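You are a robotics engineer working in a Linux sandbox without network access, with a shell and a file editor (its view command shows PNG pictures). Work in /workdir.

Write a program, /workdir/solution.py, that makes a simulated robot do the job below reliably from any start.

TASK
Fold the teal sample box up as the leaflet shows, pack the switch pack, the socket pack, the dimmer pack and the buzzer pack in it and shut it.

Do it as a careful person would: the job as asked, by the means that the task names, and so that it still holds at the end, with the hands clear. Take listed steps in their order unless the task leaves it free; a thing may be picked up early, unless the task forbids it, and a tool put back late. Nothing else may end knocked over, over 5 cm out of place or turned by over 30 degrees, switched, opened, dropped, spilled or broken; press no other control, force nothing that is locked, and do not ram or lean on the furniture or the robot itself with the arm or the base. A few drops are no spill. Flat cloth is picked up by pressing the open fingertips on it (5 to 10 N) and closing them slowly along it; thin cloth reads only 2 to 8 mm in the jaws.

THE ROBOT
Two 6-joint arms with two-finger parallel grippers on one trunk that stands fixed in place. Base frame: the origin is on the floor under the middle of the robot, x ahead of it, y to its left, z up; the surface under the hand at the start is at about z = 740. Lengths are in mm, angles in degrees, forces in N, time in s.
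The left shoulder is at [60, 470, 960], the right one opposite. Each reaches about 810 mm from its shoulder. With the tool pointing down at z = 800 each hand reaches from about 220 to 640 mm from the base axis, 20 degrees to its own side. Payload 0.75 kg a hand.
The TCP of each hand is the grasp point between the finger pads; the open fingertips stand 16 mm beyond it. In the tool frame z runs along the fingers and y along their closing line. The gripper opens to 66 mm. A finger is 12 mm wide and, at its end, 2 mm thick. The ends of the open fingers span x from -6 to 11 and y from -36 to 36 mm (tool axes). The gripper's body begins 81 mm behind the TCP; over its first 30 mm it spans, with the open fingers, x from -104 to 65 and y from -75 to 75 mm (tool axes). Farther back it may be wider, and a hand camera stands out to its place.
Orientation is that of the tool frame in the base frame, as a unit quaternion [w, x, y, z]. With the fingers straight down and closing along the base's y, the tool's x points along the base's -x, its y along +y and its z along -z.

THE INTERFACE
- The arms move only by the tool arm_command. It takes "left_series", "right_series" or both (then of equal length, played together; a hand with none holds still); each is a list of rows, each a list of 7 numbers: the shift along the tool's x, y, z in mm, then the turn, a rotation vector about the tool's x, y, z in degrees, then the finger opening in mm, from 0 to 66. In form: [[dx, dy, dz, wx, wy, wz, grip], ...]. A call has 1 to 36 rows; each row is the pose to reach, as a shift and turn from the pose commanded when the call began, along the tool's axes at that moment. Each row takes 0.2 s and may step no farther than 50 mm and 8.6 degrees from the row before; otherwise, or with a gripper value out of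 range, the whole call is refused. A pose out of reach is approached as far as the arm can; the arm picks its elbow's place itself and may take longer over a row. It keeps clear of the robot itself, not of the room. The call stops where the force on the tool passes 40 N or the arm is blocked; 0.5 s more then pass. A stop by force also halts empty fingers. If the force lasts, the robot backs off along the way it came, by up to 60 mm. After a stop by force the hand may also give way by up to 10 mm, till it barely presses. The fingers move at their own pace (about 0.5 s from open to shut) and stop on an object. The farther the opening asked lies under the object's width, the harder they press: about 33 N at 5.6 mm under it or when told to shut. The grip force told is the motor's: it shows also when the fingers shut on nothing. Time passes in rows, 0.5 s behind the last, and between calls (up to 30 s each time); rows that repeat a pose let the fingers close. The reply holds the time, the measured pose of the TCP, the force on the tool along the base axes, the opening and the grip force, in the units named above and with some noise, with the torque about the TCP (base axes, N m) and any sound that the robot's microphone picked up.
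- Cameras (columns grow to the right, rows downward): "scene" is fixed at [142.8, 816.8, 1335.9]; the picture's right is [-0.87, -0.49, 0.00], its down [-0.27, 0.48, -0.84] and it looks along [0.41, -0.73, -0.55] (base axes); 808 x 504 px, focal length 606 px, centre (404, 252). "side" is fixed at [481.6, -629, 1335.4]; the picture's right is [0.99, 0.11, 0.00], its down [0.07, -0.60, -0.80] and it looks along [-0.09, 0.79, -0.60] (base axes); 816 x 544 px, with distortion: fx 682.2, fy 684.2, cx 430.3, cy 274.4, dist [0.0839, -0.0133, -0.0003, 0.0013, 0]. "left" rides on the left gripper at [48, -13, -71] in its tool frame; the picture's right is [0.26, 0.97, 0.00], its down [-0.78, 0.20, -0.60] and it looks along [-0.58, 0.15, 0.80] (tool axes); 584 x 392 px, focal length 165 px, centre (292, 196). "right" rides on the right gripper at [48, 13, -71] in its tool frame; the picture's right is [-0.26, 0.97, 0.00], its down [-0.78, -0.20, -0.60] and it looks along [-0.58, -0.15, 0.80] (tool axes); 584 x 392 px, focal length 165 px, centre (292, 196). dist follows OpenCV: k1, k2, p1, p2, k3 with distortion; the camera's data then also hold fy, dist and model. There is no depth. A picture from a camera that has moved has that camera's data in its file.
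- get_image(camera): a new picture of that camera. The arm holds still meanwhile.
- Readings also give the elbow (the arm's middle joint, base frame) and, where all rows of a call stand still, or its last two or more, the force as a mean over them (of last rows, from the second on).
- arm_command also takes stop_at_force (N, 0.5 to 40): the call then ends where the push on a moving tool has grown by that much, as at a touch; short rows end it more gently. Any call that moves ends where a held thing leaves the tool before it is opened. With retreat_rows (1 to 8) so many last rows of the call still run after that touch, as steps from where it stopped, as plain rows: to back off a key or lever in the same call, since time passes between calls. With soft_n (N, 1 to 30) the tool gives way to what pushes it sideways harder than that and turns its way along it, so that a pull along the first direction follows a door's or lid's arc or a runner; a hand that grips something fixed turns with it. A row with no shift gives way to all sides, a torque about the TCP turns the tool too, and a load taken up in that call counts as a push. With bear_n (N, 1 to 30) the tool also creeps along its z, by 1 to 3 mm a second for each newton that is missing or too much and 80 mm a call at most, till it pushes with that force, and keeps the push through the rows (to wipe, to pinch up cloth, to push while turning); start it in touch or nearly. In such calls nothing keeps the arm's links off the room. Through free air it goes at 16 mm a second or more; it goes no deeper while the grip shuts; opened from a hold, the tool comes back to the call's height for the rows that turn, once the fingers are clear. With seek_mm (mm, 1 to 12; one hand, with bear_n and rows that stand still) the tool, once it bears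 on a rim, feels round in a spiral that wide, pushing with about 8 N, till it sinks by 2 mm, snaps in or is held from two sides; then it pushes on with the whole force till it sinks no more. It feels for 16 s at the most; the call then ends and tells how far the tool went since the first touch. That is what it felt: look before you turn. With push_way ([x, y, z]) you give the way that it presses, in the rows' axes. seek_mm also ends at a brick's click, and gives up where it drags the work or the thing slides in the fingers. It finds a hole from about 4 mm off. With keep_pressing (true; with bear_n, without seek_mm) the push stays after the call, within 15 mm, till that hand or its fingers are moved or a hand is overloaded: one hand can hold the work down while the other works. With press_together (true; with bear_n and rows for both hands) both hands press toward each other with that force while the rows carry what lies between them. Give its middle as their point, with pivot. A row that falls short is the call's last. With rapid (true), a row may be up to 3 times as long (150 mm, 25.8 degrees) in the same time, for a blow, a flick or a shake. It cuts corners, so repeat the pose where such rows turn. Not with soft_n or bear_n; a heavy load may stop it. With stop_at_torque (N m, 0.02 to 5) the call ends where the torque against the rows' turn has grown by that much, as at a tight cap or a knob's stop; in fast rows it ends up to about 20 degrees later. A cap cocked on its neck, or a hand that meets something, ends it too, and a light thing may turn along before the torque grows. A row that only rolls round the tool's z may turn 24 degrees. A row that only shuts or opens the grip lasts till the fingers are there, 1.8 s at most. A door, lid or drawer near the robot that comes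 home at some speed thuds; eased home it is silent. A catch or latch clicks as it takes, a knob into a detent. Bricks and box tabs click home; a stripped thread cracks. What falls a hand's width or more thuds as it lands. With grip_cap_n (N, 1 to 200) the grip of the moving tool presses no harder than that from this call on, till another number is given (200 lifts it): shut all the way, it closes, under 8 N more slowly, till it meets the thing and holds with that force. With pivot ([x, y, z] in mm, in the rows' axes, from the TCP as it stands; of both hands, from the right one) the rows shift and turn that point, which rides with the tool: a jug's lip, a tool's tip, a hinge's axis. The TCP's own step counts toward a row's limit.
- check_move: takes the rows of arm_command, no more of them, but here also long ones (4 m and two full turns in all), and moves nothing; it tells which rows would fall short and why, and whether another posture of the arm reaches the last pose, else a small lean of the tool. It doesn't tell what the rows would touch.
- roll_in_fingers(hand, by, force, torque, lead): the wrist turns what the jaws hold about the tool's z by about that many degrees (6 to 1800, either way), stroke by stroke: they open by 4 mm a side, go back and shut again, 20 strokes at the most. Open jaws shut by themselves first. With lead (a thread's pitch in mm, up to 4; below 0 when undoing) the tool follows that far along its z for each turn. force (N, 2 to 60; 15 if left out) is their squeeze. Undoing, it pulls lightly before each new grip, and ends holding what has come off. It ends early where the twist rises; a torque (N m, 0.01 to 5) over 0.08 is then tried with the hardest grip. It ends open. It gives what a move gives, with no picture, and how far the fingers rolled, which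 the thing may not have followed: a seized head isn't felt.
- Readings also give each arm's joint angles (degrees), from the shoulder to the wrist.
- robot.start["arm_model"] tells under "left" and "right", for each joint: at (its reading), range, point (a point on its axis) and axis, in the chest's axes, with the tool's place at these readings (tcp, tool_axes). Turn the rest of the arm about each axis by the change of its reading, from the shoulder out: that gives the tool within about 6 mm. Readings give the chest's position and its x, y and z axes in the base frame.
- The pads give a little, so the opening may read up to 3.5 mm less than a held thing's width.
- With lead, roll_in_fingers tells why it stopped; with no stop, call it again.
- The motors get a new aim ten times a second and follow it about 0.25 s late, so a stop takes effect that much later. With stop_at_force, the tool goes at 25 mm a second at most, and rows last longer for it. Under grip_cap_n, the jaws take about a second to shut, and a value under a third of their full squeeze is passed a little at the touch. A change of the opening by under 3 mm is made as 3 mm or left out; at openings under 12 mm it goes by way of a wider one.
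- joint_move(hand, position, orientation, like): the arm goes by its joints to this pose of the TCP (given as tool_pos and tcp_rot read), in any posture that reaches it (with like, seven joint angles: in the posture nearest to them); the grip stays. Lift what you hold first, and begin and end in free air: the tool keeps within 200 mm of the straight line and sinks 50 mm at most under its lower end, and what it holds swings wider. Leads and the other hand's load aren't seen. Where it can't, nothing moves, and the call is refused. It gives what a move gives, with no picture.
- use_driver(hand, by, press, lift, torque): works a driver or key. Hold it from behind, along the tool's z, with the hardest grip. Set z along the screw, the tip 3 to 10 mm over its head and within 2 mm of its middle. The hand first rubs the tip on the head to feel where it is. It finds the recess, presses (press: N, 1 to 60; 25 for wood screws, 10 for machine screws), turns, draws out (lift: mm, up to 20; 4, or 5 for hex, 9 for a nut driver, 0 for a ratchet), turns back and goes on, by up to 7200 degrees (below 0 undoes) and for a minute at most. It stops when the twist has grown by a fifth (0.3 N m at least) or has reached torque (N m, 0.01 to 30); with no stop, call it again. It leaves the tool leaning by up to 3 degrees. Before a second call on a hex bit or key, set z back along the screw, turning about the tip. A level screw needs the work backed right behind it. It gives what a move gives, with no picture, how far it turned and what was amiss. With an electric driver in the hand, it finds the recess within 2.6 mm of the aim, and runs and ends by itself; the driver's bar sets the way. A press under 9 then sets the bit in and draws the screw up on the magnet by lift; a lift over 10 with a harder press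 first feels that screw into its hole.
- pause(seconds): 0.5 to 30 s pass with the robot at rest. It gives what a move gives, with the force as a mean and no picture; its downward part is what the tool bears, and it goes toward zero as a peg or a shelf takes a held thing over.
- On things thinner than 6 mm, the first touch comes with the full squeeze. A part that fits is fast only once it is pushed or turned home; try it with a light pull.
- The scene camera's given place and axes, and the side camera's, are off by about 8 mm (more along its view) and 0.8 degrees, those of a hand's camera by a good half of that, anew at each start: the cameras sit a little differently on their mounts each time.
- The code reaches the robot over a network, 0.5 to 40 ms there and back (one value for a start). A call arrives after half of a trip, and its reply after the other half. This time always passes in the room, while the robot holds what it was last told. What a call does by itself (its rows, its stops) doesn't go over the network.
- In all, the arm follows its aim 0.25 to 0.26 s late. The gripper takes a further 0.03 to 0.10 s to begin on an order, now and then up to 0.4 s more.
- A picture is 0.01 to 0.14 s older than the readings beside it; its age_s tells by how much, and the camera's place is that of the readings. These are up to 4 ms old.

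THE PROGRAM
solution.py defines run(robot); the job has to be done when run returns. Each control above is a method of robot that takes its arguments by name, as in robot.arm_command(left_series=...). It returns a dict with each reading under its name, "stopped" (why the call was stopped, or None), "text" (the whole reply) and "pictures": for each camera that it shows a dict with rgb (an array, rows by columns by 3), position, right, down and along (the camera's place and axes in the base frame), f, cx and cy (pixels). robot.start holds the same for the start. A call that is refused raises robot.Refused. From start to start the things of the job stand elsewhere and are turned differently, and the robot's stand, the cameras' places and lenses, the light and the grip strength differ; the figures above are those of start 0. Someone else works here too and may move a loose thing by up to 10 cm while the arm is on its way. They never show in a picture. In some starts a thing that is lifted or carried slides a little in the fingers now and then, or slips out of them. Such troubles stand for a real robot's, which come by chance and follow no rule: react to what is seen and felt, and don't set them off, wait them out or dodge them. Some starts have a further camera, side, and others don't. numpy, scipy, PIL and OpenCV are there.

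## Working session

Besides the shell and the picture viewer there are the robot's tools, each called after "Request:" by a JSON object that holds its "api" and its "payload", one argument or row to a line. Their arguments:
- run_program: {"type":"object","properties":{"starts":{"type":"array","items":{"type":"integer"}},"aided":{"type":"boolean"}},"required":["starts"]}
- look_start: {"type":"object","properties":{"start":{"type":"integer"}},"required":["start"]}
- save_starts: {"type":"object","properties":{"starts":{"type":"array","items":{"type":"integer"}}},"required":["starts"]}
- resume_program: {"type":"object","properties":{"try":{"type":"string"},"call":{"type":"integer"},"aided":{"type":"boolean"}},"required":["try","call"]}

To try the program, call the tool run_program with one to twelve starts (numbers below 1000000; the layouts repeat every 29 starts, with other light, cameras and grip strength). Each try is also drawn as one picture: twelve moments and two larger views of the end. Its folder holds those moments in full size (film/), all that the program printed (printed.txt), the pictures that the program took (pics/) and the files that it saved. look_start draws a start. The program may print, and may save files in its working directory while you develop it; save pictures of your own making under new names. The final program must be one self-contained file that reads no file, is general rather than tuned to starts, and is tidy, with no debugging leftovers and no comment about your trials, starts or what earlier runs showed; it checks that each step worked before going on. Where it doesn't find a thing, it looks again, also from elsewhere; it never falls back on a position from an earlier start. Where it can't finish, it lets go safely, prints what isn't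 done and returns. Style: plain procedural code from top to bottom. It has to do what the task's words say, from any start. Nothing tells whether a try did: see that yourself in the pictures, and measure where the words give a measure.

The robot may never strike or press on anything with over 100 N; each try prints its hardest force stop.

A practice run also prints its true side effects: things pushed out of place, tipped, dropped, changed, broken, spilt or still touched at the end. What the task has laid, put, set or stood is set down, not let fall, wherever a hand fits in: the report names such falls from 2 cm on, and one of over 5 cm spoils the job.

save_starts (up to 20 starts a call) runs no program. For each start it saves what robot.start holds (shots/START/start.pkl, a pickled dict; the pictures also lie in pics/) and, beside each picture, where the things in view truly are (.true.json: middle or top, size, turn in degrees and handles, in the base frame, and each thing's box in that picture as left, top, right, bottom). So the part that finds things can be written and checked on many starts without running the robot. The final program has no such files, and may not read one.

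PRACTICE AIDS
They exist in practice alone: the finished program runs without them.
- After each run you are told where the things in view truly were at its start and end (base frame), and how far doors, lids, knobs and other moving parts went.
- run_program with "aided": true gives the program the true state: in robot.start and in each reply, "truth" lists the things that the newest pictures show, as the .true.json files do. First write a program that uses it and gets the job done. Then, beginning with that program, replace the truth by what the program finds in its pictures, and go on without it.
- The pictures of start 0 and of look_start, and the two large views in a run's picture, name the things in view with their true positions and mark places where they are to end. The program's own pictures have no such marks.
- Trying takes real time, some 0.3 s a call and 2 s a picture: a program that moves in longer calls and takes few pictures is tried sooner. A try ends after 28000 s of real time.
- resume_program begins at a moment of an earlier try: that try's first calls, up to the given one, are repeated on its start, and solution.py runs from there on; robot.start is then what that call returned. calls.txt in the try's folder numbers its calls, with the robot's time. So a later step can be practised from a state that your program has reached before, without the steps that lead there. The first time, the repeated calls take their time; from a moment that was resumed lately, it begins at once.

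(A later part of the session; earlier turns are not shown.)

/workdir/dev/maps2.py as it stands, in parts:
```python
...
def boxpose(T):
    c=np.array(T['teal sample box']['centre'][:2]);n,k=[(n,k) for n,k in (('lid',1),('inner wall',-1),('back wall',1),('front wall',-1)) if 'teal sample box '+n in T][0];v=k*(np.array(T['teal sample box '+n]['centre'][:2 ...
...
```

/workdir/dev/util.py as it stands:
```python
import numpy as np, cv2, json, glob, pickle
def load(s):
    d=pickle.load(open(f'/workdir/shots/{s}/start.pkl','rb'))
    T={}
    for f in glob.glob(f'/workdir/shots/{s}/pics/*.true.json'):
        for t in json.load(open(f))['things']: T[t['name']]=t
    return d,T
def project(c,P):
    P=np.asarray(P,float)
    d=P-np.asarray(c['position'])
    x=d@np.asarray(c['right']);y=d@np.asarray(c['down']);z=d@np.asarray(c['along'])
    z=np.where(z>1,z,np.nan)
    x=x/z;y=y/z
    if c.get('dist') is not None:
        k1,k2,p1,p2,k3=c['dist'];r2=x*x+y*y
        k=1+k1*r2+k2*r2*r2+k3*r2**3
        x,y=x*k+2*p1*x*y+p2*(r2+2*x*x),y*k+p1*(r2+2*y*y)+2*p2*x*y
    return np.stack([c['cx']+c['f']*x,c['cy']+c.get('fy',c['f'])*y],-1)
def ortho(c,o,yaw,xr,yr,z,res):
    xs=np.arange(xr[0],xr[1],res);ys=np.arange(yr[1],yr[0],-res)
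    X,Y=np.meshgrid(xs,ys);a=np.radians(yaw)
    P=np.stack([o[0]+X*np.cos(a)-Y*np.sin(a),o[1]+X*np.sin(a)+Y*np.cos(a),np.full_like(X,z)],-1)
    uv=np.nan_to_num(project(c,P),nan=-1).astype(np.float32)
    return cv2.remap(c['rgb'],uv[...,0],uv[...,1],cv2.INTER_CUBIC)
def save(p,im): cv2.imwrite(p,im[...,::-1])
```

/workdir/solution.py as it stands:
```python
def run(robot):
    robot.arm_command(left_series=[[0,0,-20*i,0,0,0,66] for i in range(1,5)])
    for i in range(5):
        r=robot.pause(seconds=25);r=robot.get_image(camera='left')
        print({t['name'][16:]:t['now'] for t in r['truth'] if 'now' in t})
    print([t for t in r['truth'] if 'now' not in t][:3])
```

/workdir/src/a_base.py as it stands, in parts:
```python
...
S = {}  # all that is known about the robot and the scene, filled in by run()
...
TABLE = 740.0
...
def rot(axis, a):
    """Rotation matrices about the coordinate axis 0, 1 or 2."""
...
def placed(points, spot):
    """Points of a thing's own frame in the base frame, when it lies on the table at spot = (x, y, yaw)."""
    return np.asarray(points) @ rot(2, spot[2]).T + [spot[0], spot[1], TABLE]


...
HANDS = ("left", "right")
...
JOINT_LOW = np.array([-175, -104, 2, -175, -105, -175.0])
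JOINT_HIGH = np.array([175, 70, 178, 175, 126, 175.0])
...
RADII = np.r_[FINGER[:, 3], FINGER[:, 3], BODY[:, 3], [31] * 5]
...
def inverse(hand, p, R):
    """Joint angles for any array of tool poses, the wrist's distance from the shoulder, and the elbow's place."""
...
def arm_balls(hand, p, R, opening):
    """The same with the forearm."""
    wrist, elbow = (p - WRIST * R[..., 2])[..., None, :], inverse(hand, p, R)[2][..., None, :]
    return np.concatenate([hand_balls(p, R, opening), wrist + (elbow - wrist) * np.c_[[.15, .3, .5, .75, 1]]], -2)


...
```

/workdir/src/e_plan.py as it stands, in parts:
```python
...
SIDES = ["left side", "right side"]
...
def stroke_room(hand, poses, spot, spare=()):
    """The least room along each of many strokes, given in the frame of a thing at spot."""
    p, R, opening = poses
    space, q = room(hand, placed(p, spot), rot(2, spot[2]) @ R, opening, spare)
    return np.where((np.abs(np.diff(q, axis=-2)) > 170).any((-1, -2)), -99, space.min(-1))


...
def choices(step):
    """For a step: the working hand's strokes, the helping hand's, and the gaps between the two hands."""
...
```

View /workdir/runs/047_start16/film.png

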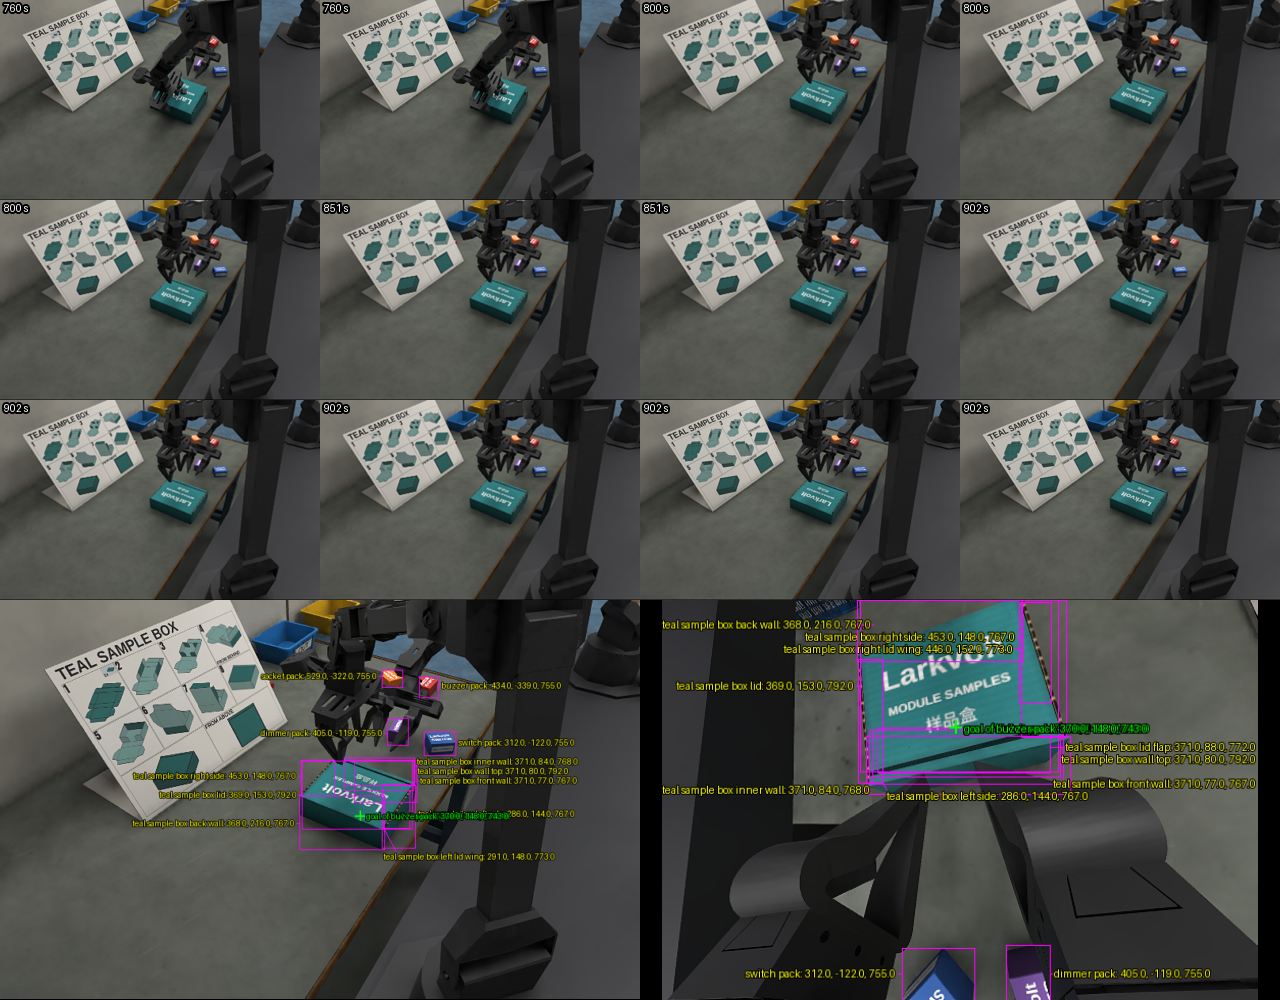

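```bash
cd /workdir; ls -ld --time-style=full-iso runs/00[0-9]* runs/04* | awk '{print $6,$7,$9}'; for r in runs/008*; do ls -l --time-style=full-iso $r | awk '{print $7,$9}'; tail -1 $r/calls.txt | cut -c1-100; done; cd dev; python3 maps2.py
```

```text
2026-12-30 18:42:11.945128814 runs/003_start22
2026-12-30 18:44:38.773135007 runs/004_start22
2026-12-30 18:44:38.157134981 runs/004_start6
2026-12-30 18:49:13.173146580 runs/005_start22
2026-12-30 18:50:36.773150107 runs/006_start22
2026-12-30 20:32:14.217407287 runs/007_start22
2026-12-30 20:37:00.101419345 runs/008_start22
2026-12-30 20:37:13.449419908 runs/008_start44
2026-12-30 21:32:30.037559796 runs/009_start22
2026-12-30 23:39:29.669881179 runs/040_start16
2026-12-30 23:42:24.709888562 runs/041_start16
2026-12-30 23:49:12.557905764 runs/042_start16
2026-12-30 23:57:18.677926268 runs/043_start16
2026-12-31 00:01:47.913937624 runs/044_start16
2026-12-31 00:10:50.525960511 runs/045_start16
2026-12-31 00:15:14.593971648 runs/046_start16
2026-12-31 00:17:26.533977213 runs/047_start16
 
00:00:00.000000000 calls.txt
20:37:00.085419344 film
00:00:00.000000000 film.png
20:36:50.317418932 log.pkl
20:36:50.275817683 pics
20:33:28.857410435 printed.txt
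20:33:28.115749107 solution.py
109 281.8 s get_image
 
00:00:00.000000000 calls.txt
20:37:13.433419907 film
00:00:00.000000000 film.png
20:37:03.233419477 log.pkl
20:37:03.210693815 pics
20:33:29.181410448 printed.txt
20:33:28.545461245 solution.py
110 289.4 s get_image
['buzzer pack', 'dimmer pack', 'leaflet', 'marker pen', 'socket pack', 'switch pack']
```

View /workdir/tmp/a.png

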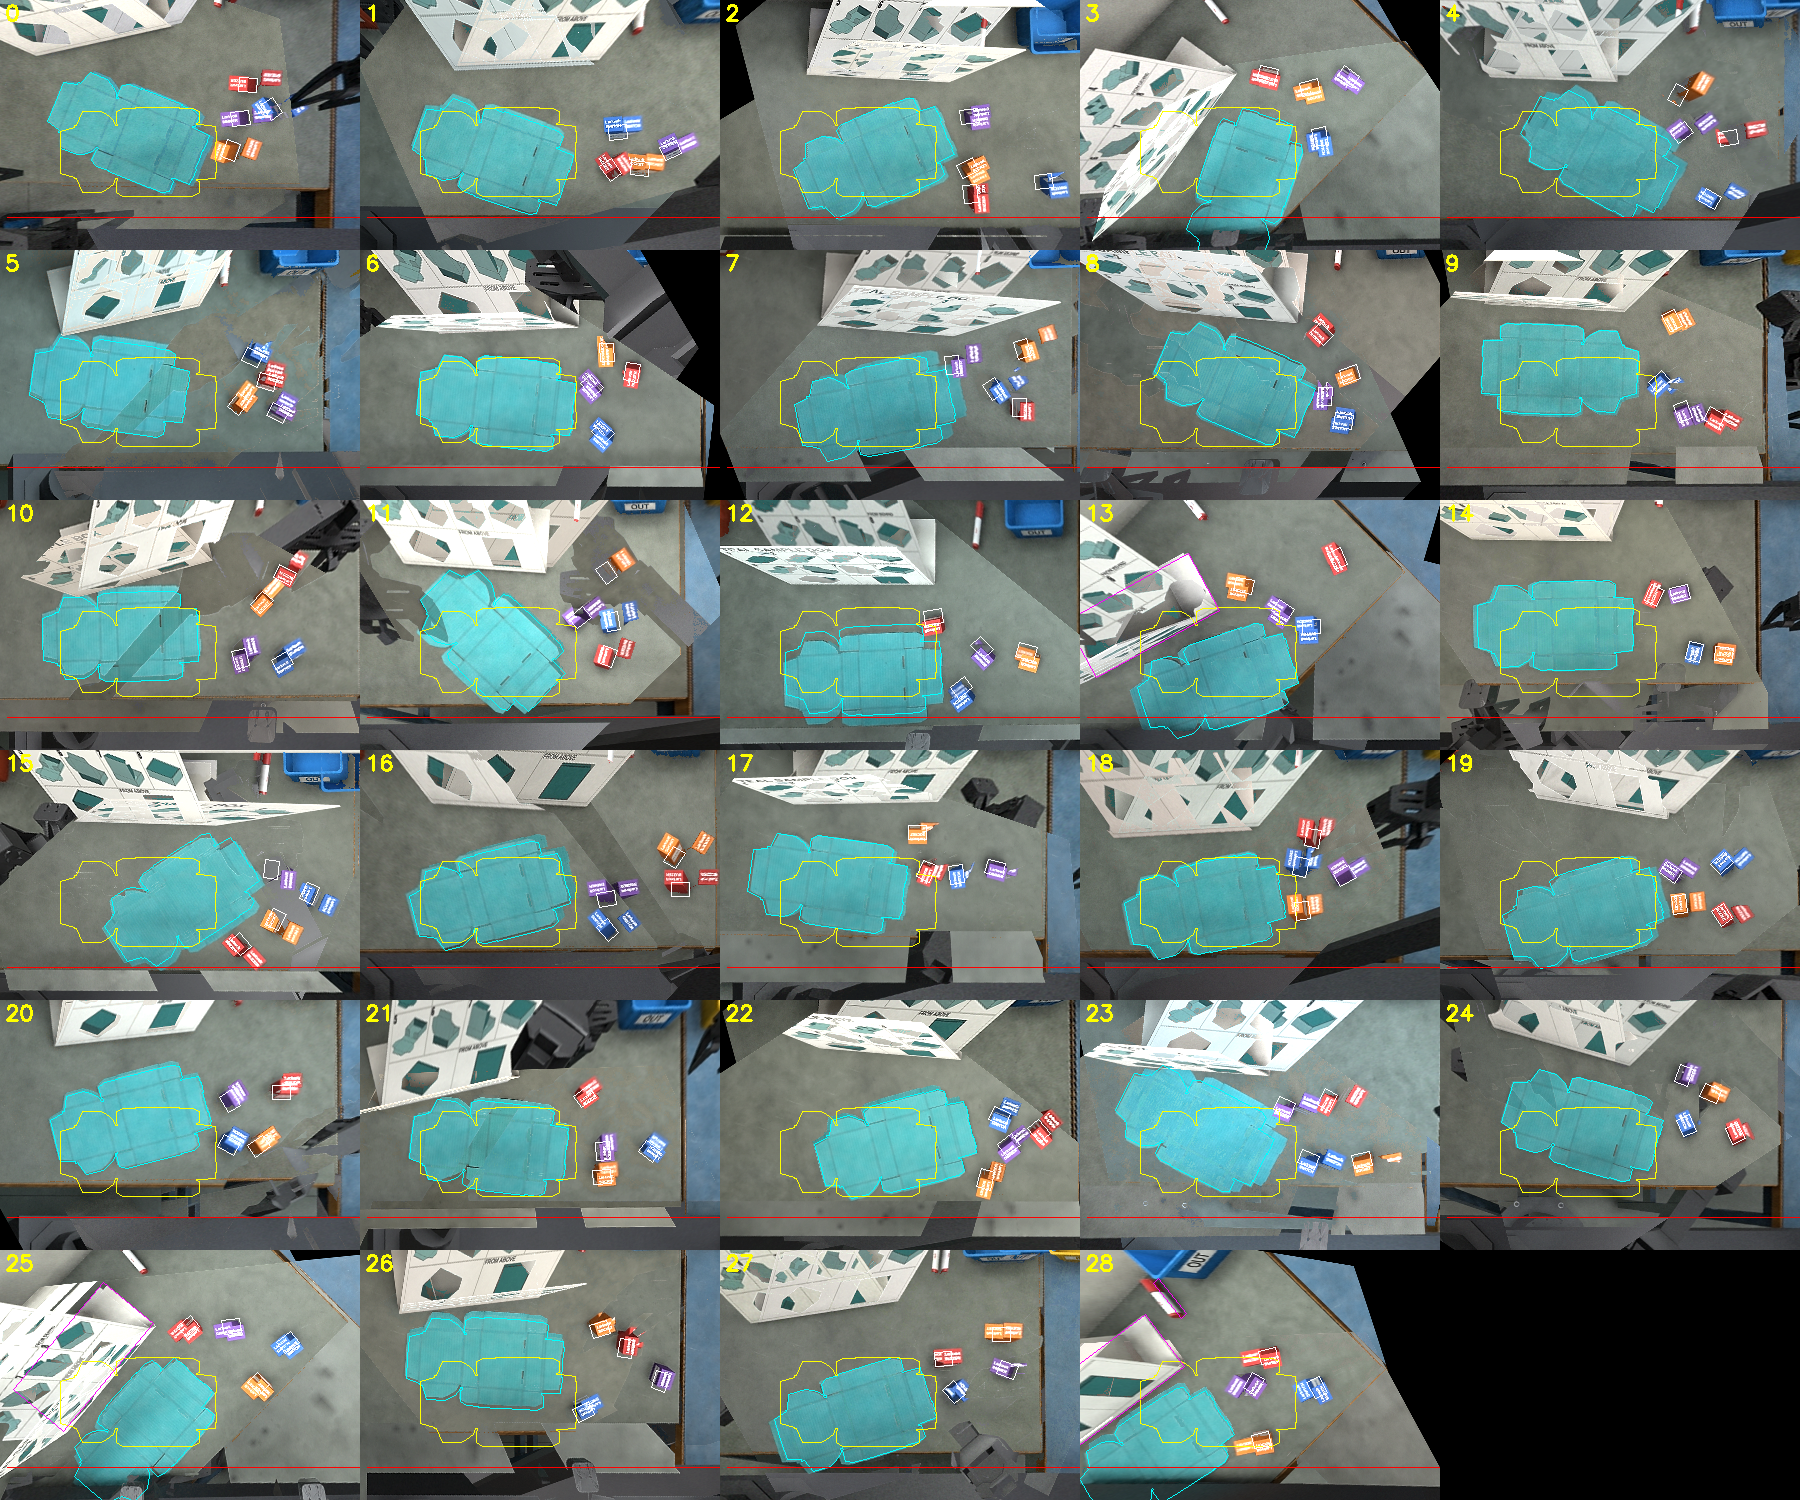

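```bash
cd /workdir/dev; python3 - <<'E'
from maps2 import *
for s in range(29):
    d,T=load(s)
    b=boxpose(T)
    print(s,np.round(b).astype(int).tolist(),'z',T['teal sample box']['centre'][2],'side' in d['pictures'],[(int(t['centre'][0]),int(t['centre'][1])) for n,t in T.items() if 'pack' in n],[(n[:3],int(t['centre'][0]),int(t['centre'][1]),int(t['yaw'])) for n,t in T.items() if n in('leaflet','marker pen')])
print(T['leaflet'])
E
```

```text
0 [437, 186, -22] z 741.0 True [(524, -194), (400, -72), (495, -100), (597, -123)] []
1 [368, 171, -19] z 741.0 True [(454, -152), (346, -218), (400, -311), (342, -131)] []
2 [394, 111, 22] z 741.0 True [(307, -350), (347, -122), (502, -128), (269, -130)] []
3 [336, 114, 71] z 741.0 True [(441, -99), (588, -69), (621, -182), (629, 58)] []
4 [367, 97, -29] z 741.0 True [(255, -189), (567, -92), (454, -104), (438, -244)] []
5 [436, 237, -8] z 741.0 True [(529, -136), (390, -95), (362, -213), (455, -179)] []
6 [391, 158, -6] z 741.0 True [(304, -107), (544, -120), (444, -75), (485, -195)] []
7 [381, 102, 11] z 741.0 True [(435, -199), (555, -286), (507, -76), (379, -278)] []
8 [431, 108, -23] z 741.0 True [(339, -170), (478, -188), (412, -114), (600, -104)] []
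9 [494, 318, -182] z 741.0 True [(457, -37), (640, -75), (366, -108), (349, -202)] []
10 [442, 204, 2] z 741.0 True [(366, -226), (544, -164), (375, -101), (626, -233)] []
11 [396, 187, -44] z 741.0 True [(486, -136), (633, -119), (498, -38), (382, -122)] []
12 [342, 135, 2] z 741.0 True [(289, -103), (395, -298), (409, -164), (501, -19)] []
13 [321, 156, 18] z 741.0 True [(470, -73), (594, 129), (521, 12), (675, -152)] [('lea', 504, 434, -61)]
14 [475, 219, 1] z 741.0 True [(396, -142), (388, -230), (571, -99), (565, -21)] []
15 [428, 32, 33] z 741.0 True [(422, -308), (342, -206), (493, -193), (269, -98)] []
16 [423, 178, 14] z 741.0 True [(312, -122), (529, -322), (405, -119), (434, -339)] []
17 [448, 244, -8] z 741.0 True [(478, -88), (603, 29), (497, -204), (488, 3)] []
18 [389, 192, 12] z 741.0 True [(500, -41), (369, -46), (474, -173), (587, -77)] []
19 [374, 140, 16] z 741.0 True [(511, -225), (388, -98), (485, -72), (357, -225)] []
20 [501, 175, 15] z 741.0 True [(416, -66), (413, -156), (548, -68), (575, -224)] []
21 [407, 179, -7] z 741.0 True [(398, -247), (320, -105), (398, -107), (561, -53)] []
22 [428, 41, 14] z 741.0 True [(501, -218), (313, -176), (417, -245), (458, -336)] []
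23 [444, 230, -27] z 741.0 True [(374, -64), (371, -225), (532, 7), (552, -121)] []
24 [463, 141, -16] z 741.0 True [(474, -118), (571, -191), (625, -110), (451, -264)] []
25 [345, 157, 48] z 741.0 True [(575, -242), (451, -154), (622, -74), (622, 56)] [('lea', 531, 371, -40)]
26 [510, 190, -4] z 741.0 True [(366, -48), (613, -98), (457, -281), (557, -176)] []
27 [370, 164, 18] z 741.0 True [(425, -81), (598, -223), (492, -241), (524, -49)] []
28 [268, 348, 33] z 741.0 True [(439, -90), (281, 77), (451, 100), (533, 56)] [('lea', 454, 534, -53), ('mar', 706, 352, 39)]
{'name': 'leaflet', 'centre': [454.0, 534.0, 873.0], 'size': [420.0, 193.0, 265.0], 'yaw': -53.0, 'tilt': 0, 'foot_top_z': [740.0, 1005.0], 'box': [249, 53, 584, 279]}
```

```bash
cd /workdir/src; cat > /tmp/st2.py <<'E'
import sys,time
exec(''.join(open('/workdir/src/'+f).read() for f in ('a_base.py','c_model.py','e_plan.py')))
S.update(leaflet=None,packs={})
def terms(hand,poses,i,spot):
    p,R,o=(x[i] for x in poses);p=placed(p,spot);R=rot(2,spot[2])@R
    q,st,_=inverse(hand,p,R);b=arm_balls(hand,p,R,o)
    ch=(np.hypot(np.maximum(b[...,0]-200,0),np.maximum(b[...,2]-835,0))-RADII).min(-1)
    tb=(b[...,8:,2]-TABLE-RADII[8:]).min(-1)
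    return dict(chest=ch.min(),table=tb.min(),far=601-st.max(),near=st.min()-230,joint=np.minimum(q-JOINT_LOW,JOINT_HIGH-q).min(),q4=q[:,4].min(),jump=np.abs(np.diff(q,axis=0)).max())
for spot in ((381,148,0),(420,150,0),(420,100,0)):
  print(spot)
  for step in SIDES+['inner wall','roll','left wing','right wing','flap','tip up','right front ear']:
    w=choices(step)[0]
    for hand in HANDS:
        sp=stroke_room(hand,w[1],spot);i=sp.argmax()
        if sp[i]>-40: print('  ',step,hand,w[0][i],round(sp[i]),{k:round(v) for k,v in terms(hand,w[1],i,spot).items() if v<25 and k!='jump'})
E
python3 /tmp/st2.py
```

```text
(381, 148, 0)
   left side left (1, 0) -5 {'chest': -5, 'joint': 17}
   right side left (-1, 30) 25 {'joint': 21}
   inner wall left (1, 0) 13 {'joint': 9}
   roll right (1, -30, -20) 4 {'far': 6, 'joint': 2, 'q4': 6}
   left wing left (1, 0) 5 {'chest': 5, 'q4': 22}
   right wing left (-1, 0) 16 {'q4': 18}
   flap left (-1, -30) 33 {}
   tip up left (1, -30, 0) 32 {}
   right front ear left (-1, 12) 17 {'joint': 13}
(420, 150, 0)
   left side left (-1, -30) 19 {'joint': 15}
   right side left (-1, 30) 18 {'joint': 14}
   inner wall left (1, 0) 5 {'far': 5, 'joint': 1}
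   roll right (-1, -30, -20) -8 {'chest': 23, 'far': -8, 'joint': -9, 'q4': 9}
   left wing left (1, 0) 23 {}
   right wing left (-1, 0) 18 {'q4': 20}
   flap left (-1, 0) 34 {}
   tip up left (1, -30, 0) 29 {'joint': 25}
   right front ear left (-1, 12) 5 {'far': 5, 'joint': 3}
(420, 100, 0)
   left side left (-1, -30) 13 {'joint': 9}
   right side left (-1, 30) 10 {'far': 17, 'joint': 6}
   inner wall left (-1, 0) -31 {'far': -31, 'joint': -9}
   roll right (1, -30, -10) 11 {'far': 16, 'joint': 7, 'q4': 19}
   left wing left (1, 0) 26 {'joint': 24}
   right wing left (-1, 0) 19 {'q4': 21}
   flap left (-1, 30) 32 {}
   tip up left (1, -30, 0) 21 {'joint': 17}
   right front ear left (-1, 12) -29 {'far': -29, 'joint': -7}
```

```bash
cd /workdir; python3 - <<'E'
import pickle
d=pickle.load(open('shots/0/start.pkl','rb'))
print([j['range'] for j in d['arm_model']['left']['joints']] if 'joints' in d['arm_model']['left'] else d['arm_model']['left'])
E
for r in 027 036 037 038 039 040; do echo "== $r"; sed -n '/^def run/,$p' runs/${r}_start16/solution.py | cut -c1-220; cut -c1-130 runs/${r}_start16/printed.txt | head -32; done
```

```text
{'at': [44.23, 21.94, 0.0, 75.61, 0.1, 83.25, 44.14], 'range': [[-175.0, 175.0], [-104.0, 70.0], [0.0, 0.0], [2.0, 178.0], [-175.0, 175.0], [-105.0, 126.0], [-175.0, 175.0]], 'point': [[60.0, 470.0, -48.1], [60.0, 470.0, 0.0], [60.0, 470.0, 0.0], [179.9, 353.3, 256.0], [322.0, 215.0, 229.7], [393.0, 145.8, 216.6], [391.8, 146.7, 111.9]], 'axis': [[0.0, 0.0, -1.0], [0.6975, 0.7166, 0.0], [0.0, 0.0, 0.0], [0.6975, 0.7166, 0.0], [-0.7104, 0.6915, 0.1315], [0.6973, 0.7167, -0.0018], [0.0113, -0.0085, 0.9999]], 'slides': [False, False, False, False, False, False, False], 'tcp': [390.8, 147.5, 16.9], 'tool_axes': [[-0.9999, 0.0005, 0.0105], [0.0005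, 1.0, 0.0085], [-0.0105, 0.0085, -0.9999]]}
== 027
def run(robot):
    restore(robot)
    try:
        h='left';c,d,s,L=[84,15,0],[1,0,0],-1,50.2;sync();P=flap(c,d,s)
        unhold('right');jgo('right',np.array([330,-300,950.]),DOWN,66)
        jgo(h,*P(-13,90,0,66));sync()
        for k,t1 in enumerate((60,90,122,136)):
            cycle(h,c,d,s,L,max(0,ang('RS')),t1);sync();mark(f'r{k}')
        shot('left');shot('side')
    finally: dump()
 close 62: +[134 16 1] -[69 16 3] w65.2 | 461 203 16 z1 t0 LS=81 RF=1
 up 55 57: +[114 15 42] -[71 15 5] w56.2 | 460 203 16 z1 t0 LS=81 RS=54 RF=1 LB=-6
 rest: +[137 16 43] -[71 15 43] w65.9 | 460 203 16 z2 t0 LS=81 RS=23 RF=1
MARK r0 98
 close 60: +[129 15 3] -[66 15 4] w62.6 | 460 203 16 z1 t0 LS=81 RS=24 RF=1
 up 78 49: +[104 15 36] -[68 14 5] w47.5 | 460 203 16 z1 t0 LS=81 RS=82 RF=1 LB=-6
 rest: +[133 16 49] -[67 16 49] w65.9 | 457 203 16 z2 t0 LS=81 RS=39 RF=1
MARK r1 104
 close 60: +[113 15 3] -[58 15 4] w55.4 | 457 203 16 z1 t0 LS=81 RS=51 RF=1
 up 122 22: +[72 15 16] -[58 15 5] w18.0 | 457 203 16 z1 t0 LS=81 RS=136 LF=-6 RF=-2 LB=-6 RB=-2
 rest: +[126 16 62] -[60 16 62] w65.9 | 455 204 16 z2 t0 LS=81 RS=69 RF=-1 LB=-6 RB=-1
MARK r2 112
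 close 60: +[92 17 3] -[37 17 4] w55.4 | 455 204 16 z1 t0 LS=81 RS=78 RF=-1 LB=-6 RB=-1
 up 137 31: +[60 17 23] -[38 17 5] w28.4 | 455 204 16 z1 t0 LS=81 RS=143 LF=-6 RF=-16 LB=-6 RB=-16
 rest: +[103 17 61] -[37 16 61] w65.9 | 451 203 16 z2 t0 LS=81 RS=75 RF=-3 LB=-6 RB=-3
MARK r3 119
== 036
def run(robot):
    restore(robot)
    try:
        sync();x,side=-38,22;S['right']['bias']=np.zeros(3)
        def P(y,z,lam,yb,sq=0): return RP(x,side,[y,z],lam,min(66,(y-yb)/cd(lam)),1,sq)
        go(right=[P(-60,24,0,-70.5,5)],grip_cap_n=200,hold=4);st('a','right');print(S['r']['text'])
        go(right=[P(-60,24,0,-70.5,11)],hold=4);st('b','right');print(S['r']['text'][-400:])
        mark('sq')
        go(right=[P(-45,24,0,-75)],hold=4);st('open','right');shot('right');shot('scene')
    finally: dump()
a: +[-37 -54 32] -[-37 -70 32] w15.8 | 384 147 -0 z9 t4 LS=89 RS=89 LF=90 LB=78 RB=77 FW=89 WT=83 IW=82 BW=2 LID=0
time_s: 475.2
left_tool_pos: [383.8, 218.4, 847.9]
left_tcp_rot: [0.121, 0.802, -0.56, 0.167]
left_ft_force: [0.3, -1.3, 0.7]
left_mean force: [0.36, -0.16, 0.18]
left_torque: [-0.02, 0.03, 0.04]
left_width: 0.0
left_gripper_force: 0.2
left_joint angles: [30.6, 13.5, 0.0, 120.1, 30.2, 31.3, 116.7]
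left_elbow: [170.0, 404.8, 1238.1]
right_tool_pos: [344.2, 82.0, 788.8]
right_tcp_rot: [0.174, 0.005, 0.985, 0.014]
right_ft_force: [11.4, 28.7, -4.2]
right_mean force: [12.03, 28.36, -3.78]
right_torque: [-0.18, 0.32, -0.14]
right_width: 15.8
right_gripper_force: 23.7
right_joint angles: [68.4, 63.4, 0.0, 39.0, -19.1, 69.6, 74.4]
right_elbow: [168.0, -196.0, 1041.0]
right joints allow a turn about the tool's z of: [100.0, -250.0]
chest position: [-0.0, 0.1, 960.0]
chest axes: [[1.0, 0.0, 0.0], [0.0, 1.0, 0.0], [0.0, 0.0, 1.0]]
stops so far: 5, the hardest at 40 N
b: +[-37 -54 35] -[-37 -69 35] w15.1 | 384 148 -0 z11 t5 LS=89 RS=89 LF=90 LB=78 RB=77 FW=89 WT=80 IW=87 BW=3 LID=1
[-7.68, -20.56, 2.59]
right_torque: [0.58, -0.07, 0.06]
right_width: 15.1
right_gripper_force: 21.5
right_joint angles: [68.5, 63.6, 0.0, 38.1, -19.4, 70.6, 74.1]
right_elbow: [168.0, -195.0, 1039.9]
right joints allow a turn about the tool's z of: [100.0, -240.0]
== 037
def run(robot):
    restore(robot)
    try:
        sync();x,side=-38,22;S['right']['bias']=np.zeros(3)
        def P(y,z,lam,yb,sq=0): return RP(x,side,[y,z],lam,min(66,(y-yb)/cd(lam)),1,sq)
        go(right=[P(-42,24,0,-80)],hold=3);st('open','right')
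        go(right=[P(-42,80,0,-85),hp([-30,-170,110],[0.3,0.2,-1],[0,1,0],0)]);st('free','right');sync()
        mark('free')
        L=lambda z,g,y=-65.5,sq=0:hp([30,y,z],[0,-.0,-1],[0,1,0],g,max(0,g-sq))
        jgo('left',*L(100,60));go(left=[L(40,60)]);settle('left');st('L')
        go(left=[L(40,0)],hold=5);st('sq40');sync()
        go(left=[L(35,0)],hold=1);st('35')
        go(left=[L(30,0)],hold=1);st('30')
        go(left=[L(22,0)],hold=1);st('22');mark('lsq')
        go(left=[L(22,30)],hold=4);st('open');shot('left')
    finally: dump()
open: +[-37 -41 27] -[-37 -79 27] w38.2 | 384 150 0 z1 t0 LS=88 RS=88 LF=89 LB=78 RB=77 FW=88 WT=76 IW=71
STOP stopped in row 7 (right hand): the held thing left the tool; the commanded pose is now the measured one
free: +[-34 -123 92] -[-34 -123 92] w0.0 | 382 134 2 z2 t0 LS=82 RS=76 LF=80 LB=78 RB=77 FW=50 WT=53 IW=47
MARK free 237
Traceback (most recent call last):
  File "solution.py", line 389, in run
    jgo('left',*L(100,60));go(left=[L(40,60)]);settle('left');st('L')
    ~~~^^^^^^^^^^^^^^^^^^^
  File "solution.py", line 126, in jgo
    return go(**{h:[(*fk(h,q0+(q-q0)*i/m),g) for i in range(1,m+1)]},step=35,astep=7,**kw)
  File "solution.py", line 94, in go
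    if (len(P)==1 and gp[0]<0) or gp[1]<0 or (qd<QLO).any() or (qd>QHI).any(): raise RuntimeError(f'{h} at {np.round(p)} gaps {np.
                                                                               ^^^^^^^^^^^^^^^^^^^^^^^^^^^^^^^^^^^^^^^^^^^^^^^^^^^
RuntimeError: left at [418.  76. 855.] gaps [ -2. 175.] q [47. 41. 67.  3. 71. 55.]
== 038
def run(robot):
    restore(robot)
    try:
        sync();x,side=-38,24;S['right']['bias']=np.zeros(3)
        def P(y,z,lam,yb,sq=0): return RP(x,side,[y,z],lam,min(66,(y-yb)/cd(lam)),1,sq)
        go(right=[P(-52,24,0,-73)],hold=3);st('open','right');sync()
        go(right=[P(-52,41,0,-73)],hold=1);st('up','right')
        go(right=[P(-60.5,41,0,-70.5,10)],hold=4);st('sq','right');sync()
        mark('hsq')
        def TT(k,az,a,roll):
            z,y=lean(az,a);p,R,g=hp([45,-65.5,53+k],z,y,0);R1=R@Rz(roll);return p+R@TIP-R1@TIP,R1,0
        best=max((min(margin('left',[TT(k,az,a,r) for k in (30,0)]),20)-a*.3,az,a,r) for az in range(0,100,15) for a in (15,25,35) for r in range(-180,180,30));print(best)
        T=lambda k:TT(k,*best[1:])
        p,R,g=T(30);jgo('left',p+[30,80,30],R,0);go(left=[T(30)]);go(left=[T(6)]);settle('left');st('L')
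        for F in (10,20,30):
            go(left=[T(1)],push={'left':-F*EZ},hold=1);st(f'F{F}')
        go(right=[P(-59,41,0,-72)],hold=4);st('ease','right')
        go(left=[T(30)]);st('off')
        go(right=[P(-45,41,0,-80)],hold=4);st('open','right');shot('right')
    finally: dump()
open: +[-36 -52 28] -[-36 -72 27] w19.8 | 384 148 0 z2 t0 LS=88 RS=88 LF=90 LB=78 RB=77 FW=88 WT=81 IW=80
up: +[-40 -51 36] -[-40 -72 37] w21.2 | 380 146 -0 z7 t3 LS=88 RS=88 LF=90 LB=78 RB=77 FW=88 WT=81 IW=76 BW=1 LID=1
sq: +[-38 -58 43] -[-38 -70 43] w11.5 | 382 146 -0 z10 t6 LS=88 RS=88 LF=90 LB=78 RB=77 FW=89 WT=73 IW=99 BW=4 LID=2
MARK hsq 238
(np.float64(6.834183324478332), 45, 35, -30)
L: +[46 -67 62] -[46 -67 62] w0.0 | 378 150 1 z12 t7 LS=88 RS=88 LF=90 LB=78 RB=77 FW=90 WT=72 IW=109 BW=1 LID=1
F10: +[47 -68 62] -[47 -68 62] w0.0 | 377 150 1 z12 t7 LS=88 RS=88 LF=90 LB=78 RB=77 FW=90 WT=71 IW=109 BW=2 LID=1
F20: +[47 -69 59] -[47 -69 59] w0.0 | 377 151 1 z12 t7 LS=88 RS=88 LF=90 LB=78 RB=77 FW=90 WT=71 IW=110 BW=2 LID=1
STOP stopped in row 2 (left hand): the force on the tool passed its limit at 48 N (the readings are from after the 
F30: +[46 -70 60] -[46 -70 60] w0.0 | 377 151 1 z12 t7 LS=88 RS=88 LF=90 LB=78 RB=77 FW=90 WT=71 IW=109 BW=2 LID=1
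ease: +[-39 -57 44] -[-39 -71 44] w14.0 | 375 149 2 z4 t1 LS=88 RS=88 LF=90 LB=78 RB=77 FW=89 WT=67 IW=96 BW=0
off: +[48 -66 90] -[48 -66 90] w0.0 | 376 149 2 z4 t1 LS=88 RS=88 LF=90 LB=78 RB=77 FW=89 WT=67 IW=96 BW=0
open: +[-38 -43 52] -[-37 -77 51] w34.6 | 376 150 2 z2 t0 LS=87 RS=87 LF=88 LB=78 RB=77 FW=79 WT=53 IW=65
== 039
def run(robot):
    restore(robot)
    try:
        x,side=-38,24
        def P(y,z,lam,yb,sq=0): return RP(x,side,[y,z],lam,min(66,(y-yb)/cd(lam)),1,sq)
        go(right=[P(-60.5,41,0,-70.5,10)],hold=10);st('sq','right')
        for z in (28,22,16,10):
            go(right=[P(-60.5,z,0,-70.5,10)],hold=1);st(str(z),'right');print(S['r']['right_ft_force'],S['r']['text'].split('\n')[-2:][0][:0],[l for l in S['r']['text'].split('\n') if ':' not in l or 'ound' in l])
        mark('down')
        go(right=[P(-59,14,0,-72)],hold=4);st('ease','right')
        go(right=[P(-45,20,0,-80)],hold=4);st('open','right');shot('right')
    finally: dump()
sq: +[-38 -58 44] -[-38 -70 44] w11.2 | 381 144 -1 z11 t6 LS=88 RS=88 LF=90 LB=78 RB=77 FW=89 WT=72 IW=101 BW=4 LID=2
28: +[-38 -59 33] -[-38 -71 33] w11.2 | 381 145 -1 z4 t2 LS=88 RS=88 LF=90 LB=78 RB=77 FW=89 WT=72 IW=102 BW=2
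[-8.9, -24.0, 4.8]  []
22: +[-36 -60 28] -[-36 -69 28] w8.3 | 381 148 -0 z2 t0 LS=88 RS=88 LF=90 LB=78 RB=77 FW=90 WT=72 IW=108
[0.0, 1.8, 6.2]  []
16: +[-36 -60 28] -[-36 -68 28] w8.3 | 381 148 -0 z2 t0 LS=88 RS=88 LF=90 LB=78 RB=77 FW=90 WT=72 IW=108
[-4.3, -11.3, 15.4]  []
10: +[-36 -59 28] -[-36 -67 28] w8.3 | 381 148 -0 z1 t0 LS=88 RS=88 LF=90 LB=78 RB=77 FW=90 WT=72 IW=108
[-0.1, 5.3, 30.1]  []
MARK down 243
ease: +[-40 -58 5] -[-40 -71 5] w13.0 | 381 149 -0 z2 t0 LS=89 RS=88 LF=90 LB=78 RB=77 FW=90 WT=74 IW=105
open: +[-39 -46 13] -[-39 -81 13] w35.3 | 381 149 -0 z1 t0 LS=88 RS=88 LF=90 LB=78 RB=77 FW=90 WT=74 IW=105
== 040
def run(robot):
    restore(robot)
    try:
        x,side=-38,24
        def P(y,z,lam,yb,sq=0): return RP(x,side,[y,z],lam,min(66,(y-yb)/cd(lam)),1,sq)
        go(right=[P(-60.5,26,0,-70.5,10)])
        go(right=[P(-50,26,0,-80)],hold=3);go(right=[P(-50,90,0,-80)]);go(right=[hp([-30,-200,150],[0.2,0.1,-1],[0,1,0],30)]);st('free','right');sync();mark('rolled')
        T=lambda k,x=0:hp([x,-61.5,53+k],-EZ,[0,1,0],0)
        jgo('left',*T(40));go(left=[T(6)]);settle('left');st('L')
        for F in (8,14,20,26):
            go(left=[T(1)],push={'left':-F*EZ},hold=2);st(f'F{F}');print(S['r']['left_ft_force'],S['r'].get('sound'),S['r'].get('sounds'))
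        go(left=[T(30)]);st('off');shot('left');print(list(S['r'].keys()))
    finally: dump()
free: +[-30 -187 132] -[-30 -218 130] w30.2 | 381 148 -0 z2 t0 LS=88 RS=88 LF=90 LB=78 RB=77 FW=90 WT=74 IW=105
MARK rolled 247
L: +[1 -62 59] -[1 -62 59] w0.0 | 381 148 -0 z2 t0 LS=88 RS=88 LF=90 LB=78 RB=77 FW=90 WT=74 IW=105
F8: +[-4 -58 46] -[-4 -58 46] w0.0 | 381 148 -0 z2 t0 LS=89 RS=89 LF=90 LB=78 RB=77 FW=90 WT=78 IW=101
[3.3, -3.0, 7.8] None None
F14: +[-7 -55 38] -[-7 -55 38] w0.0 | 381 147 0 z3 t1 LS=89 RS=89 LF=90 LB=78 RB=77 FW=90 WT=81 IW=98 BW=-1 LID=-0 heard: click, c
[3.4, -2.6, 7.3] None None
F20: +[-11 -51 28] -[-11 -51 28] w0.0 | 381 147 -0 z4 t2 LS=89 RS=89 LF=90 LB=78 RB=77 FW=90 WT=81 IW=98 BW=-2 LID=-1
[3.6, -3.0, 6.6] None None
F26: +[-14 -47 20] -[-14 -47 20] w0.0 | 381 147 -0 z5 t3 LS=89 RS=89 LF=90 LB=78 RB=77 FW=90 WT=81 IW=98 BW=-2 LID=-1
[3.4, -1.7, 5.7] None None
off: +[-1 -63 81] -[-1 -63 81] w0.0 | 380 145 -0 z2 t0 LS=89 RS=89 LF=90 LB=78 RB=77 FW=90 WT=81 IW=98
['stopped', 'text', 'time_s', 'left_tool_pos', 'left_tcp_rot', 'left_ft_force', 'left_torque', 'left_width', 'left_gripper_force',
```

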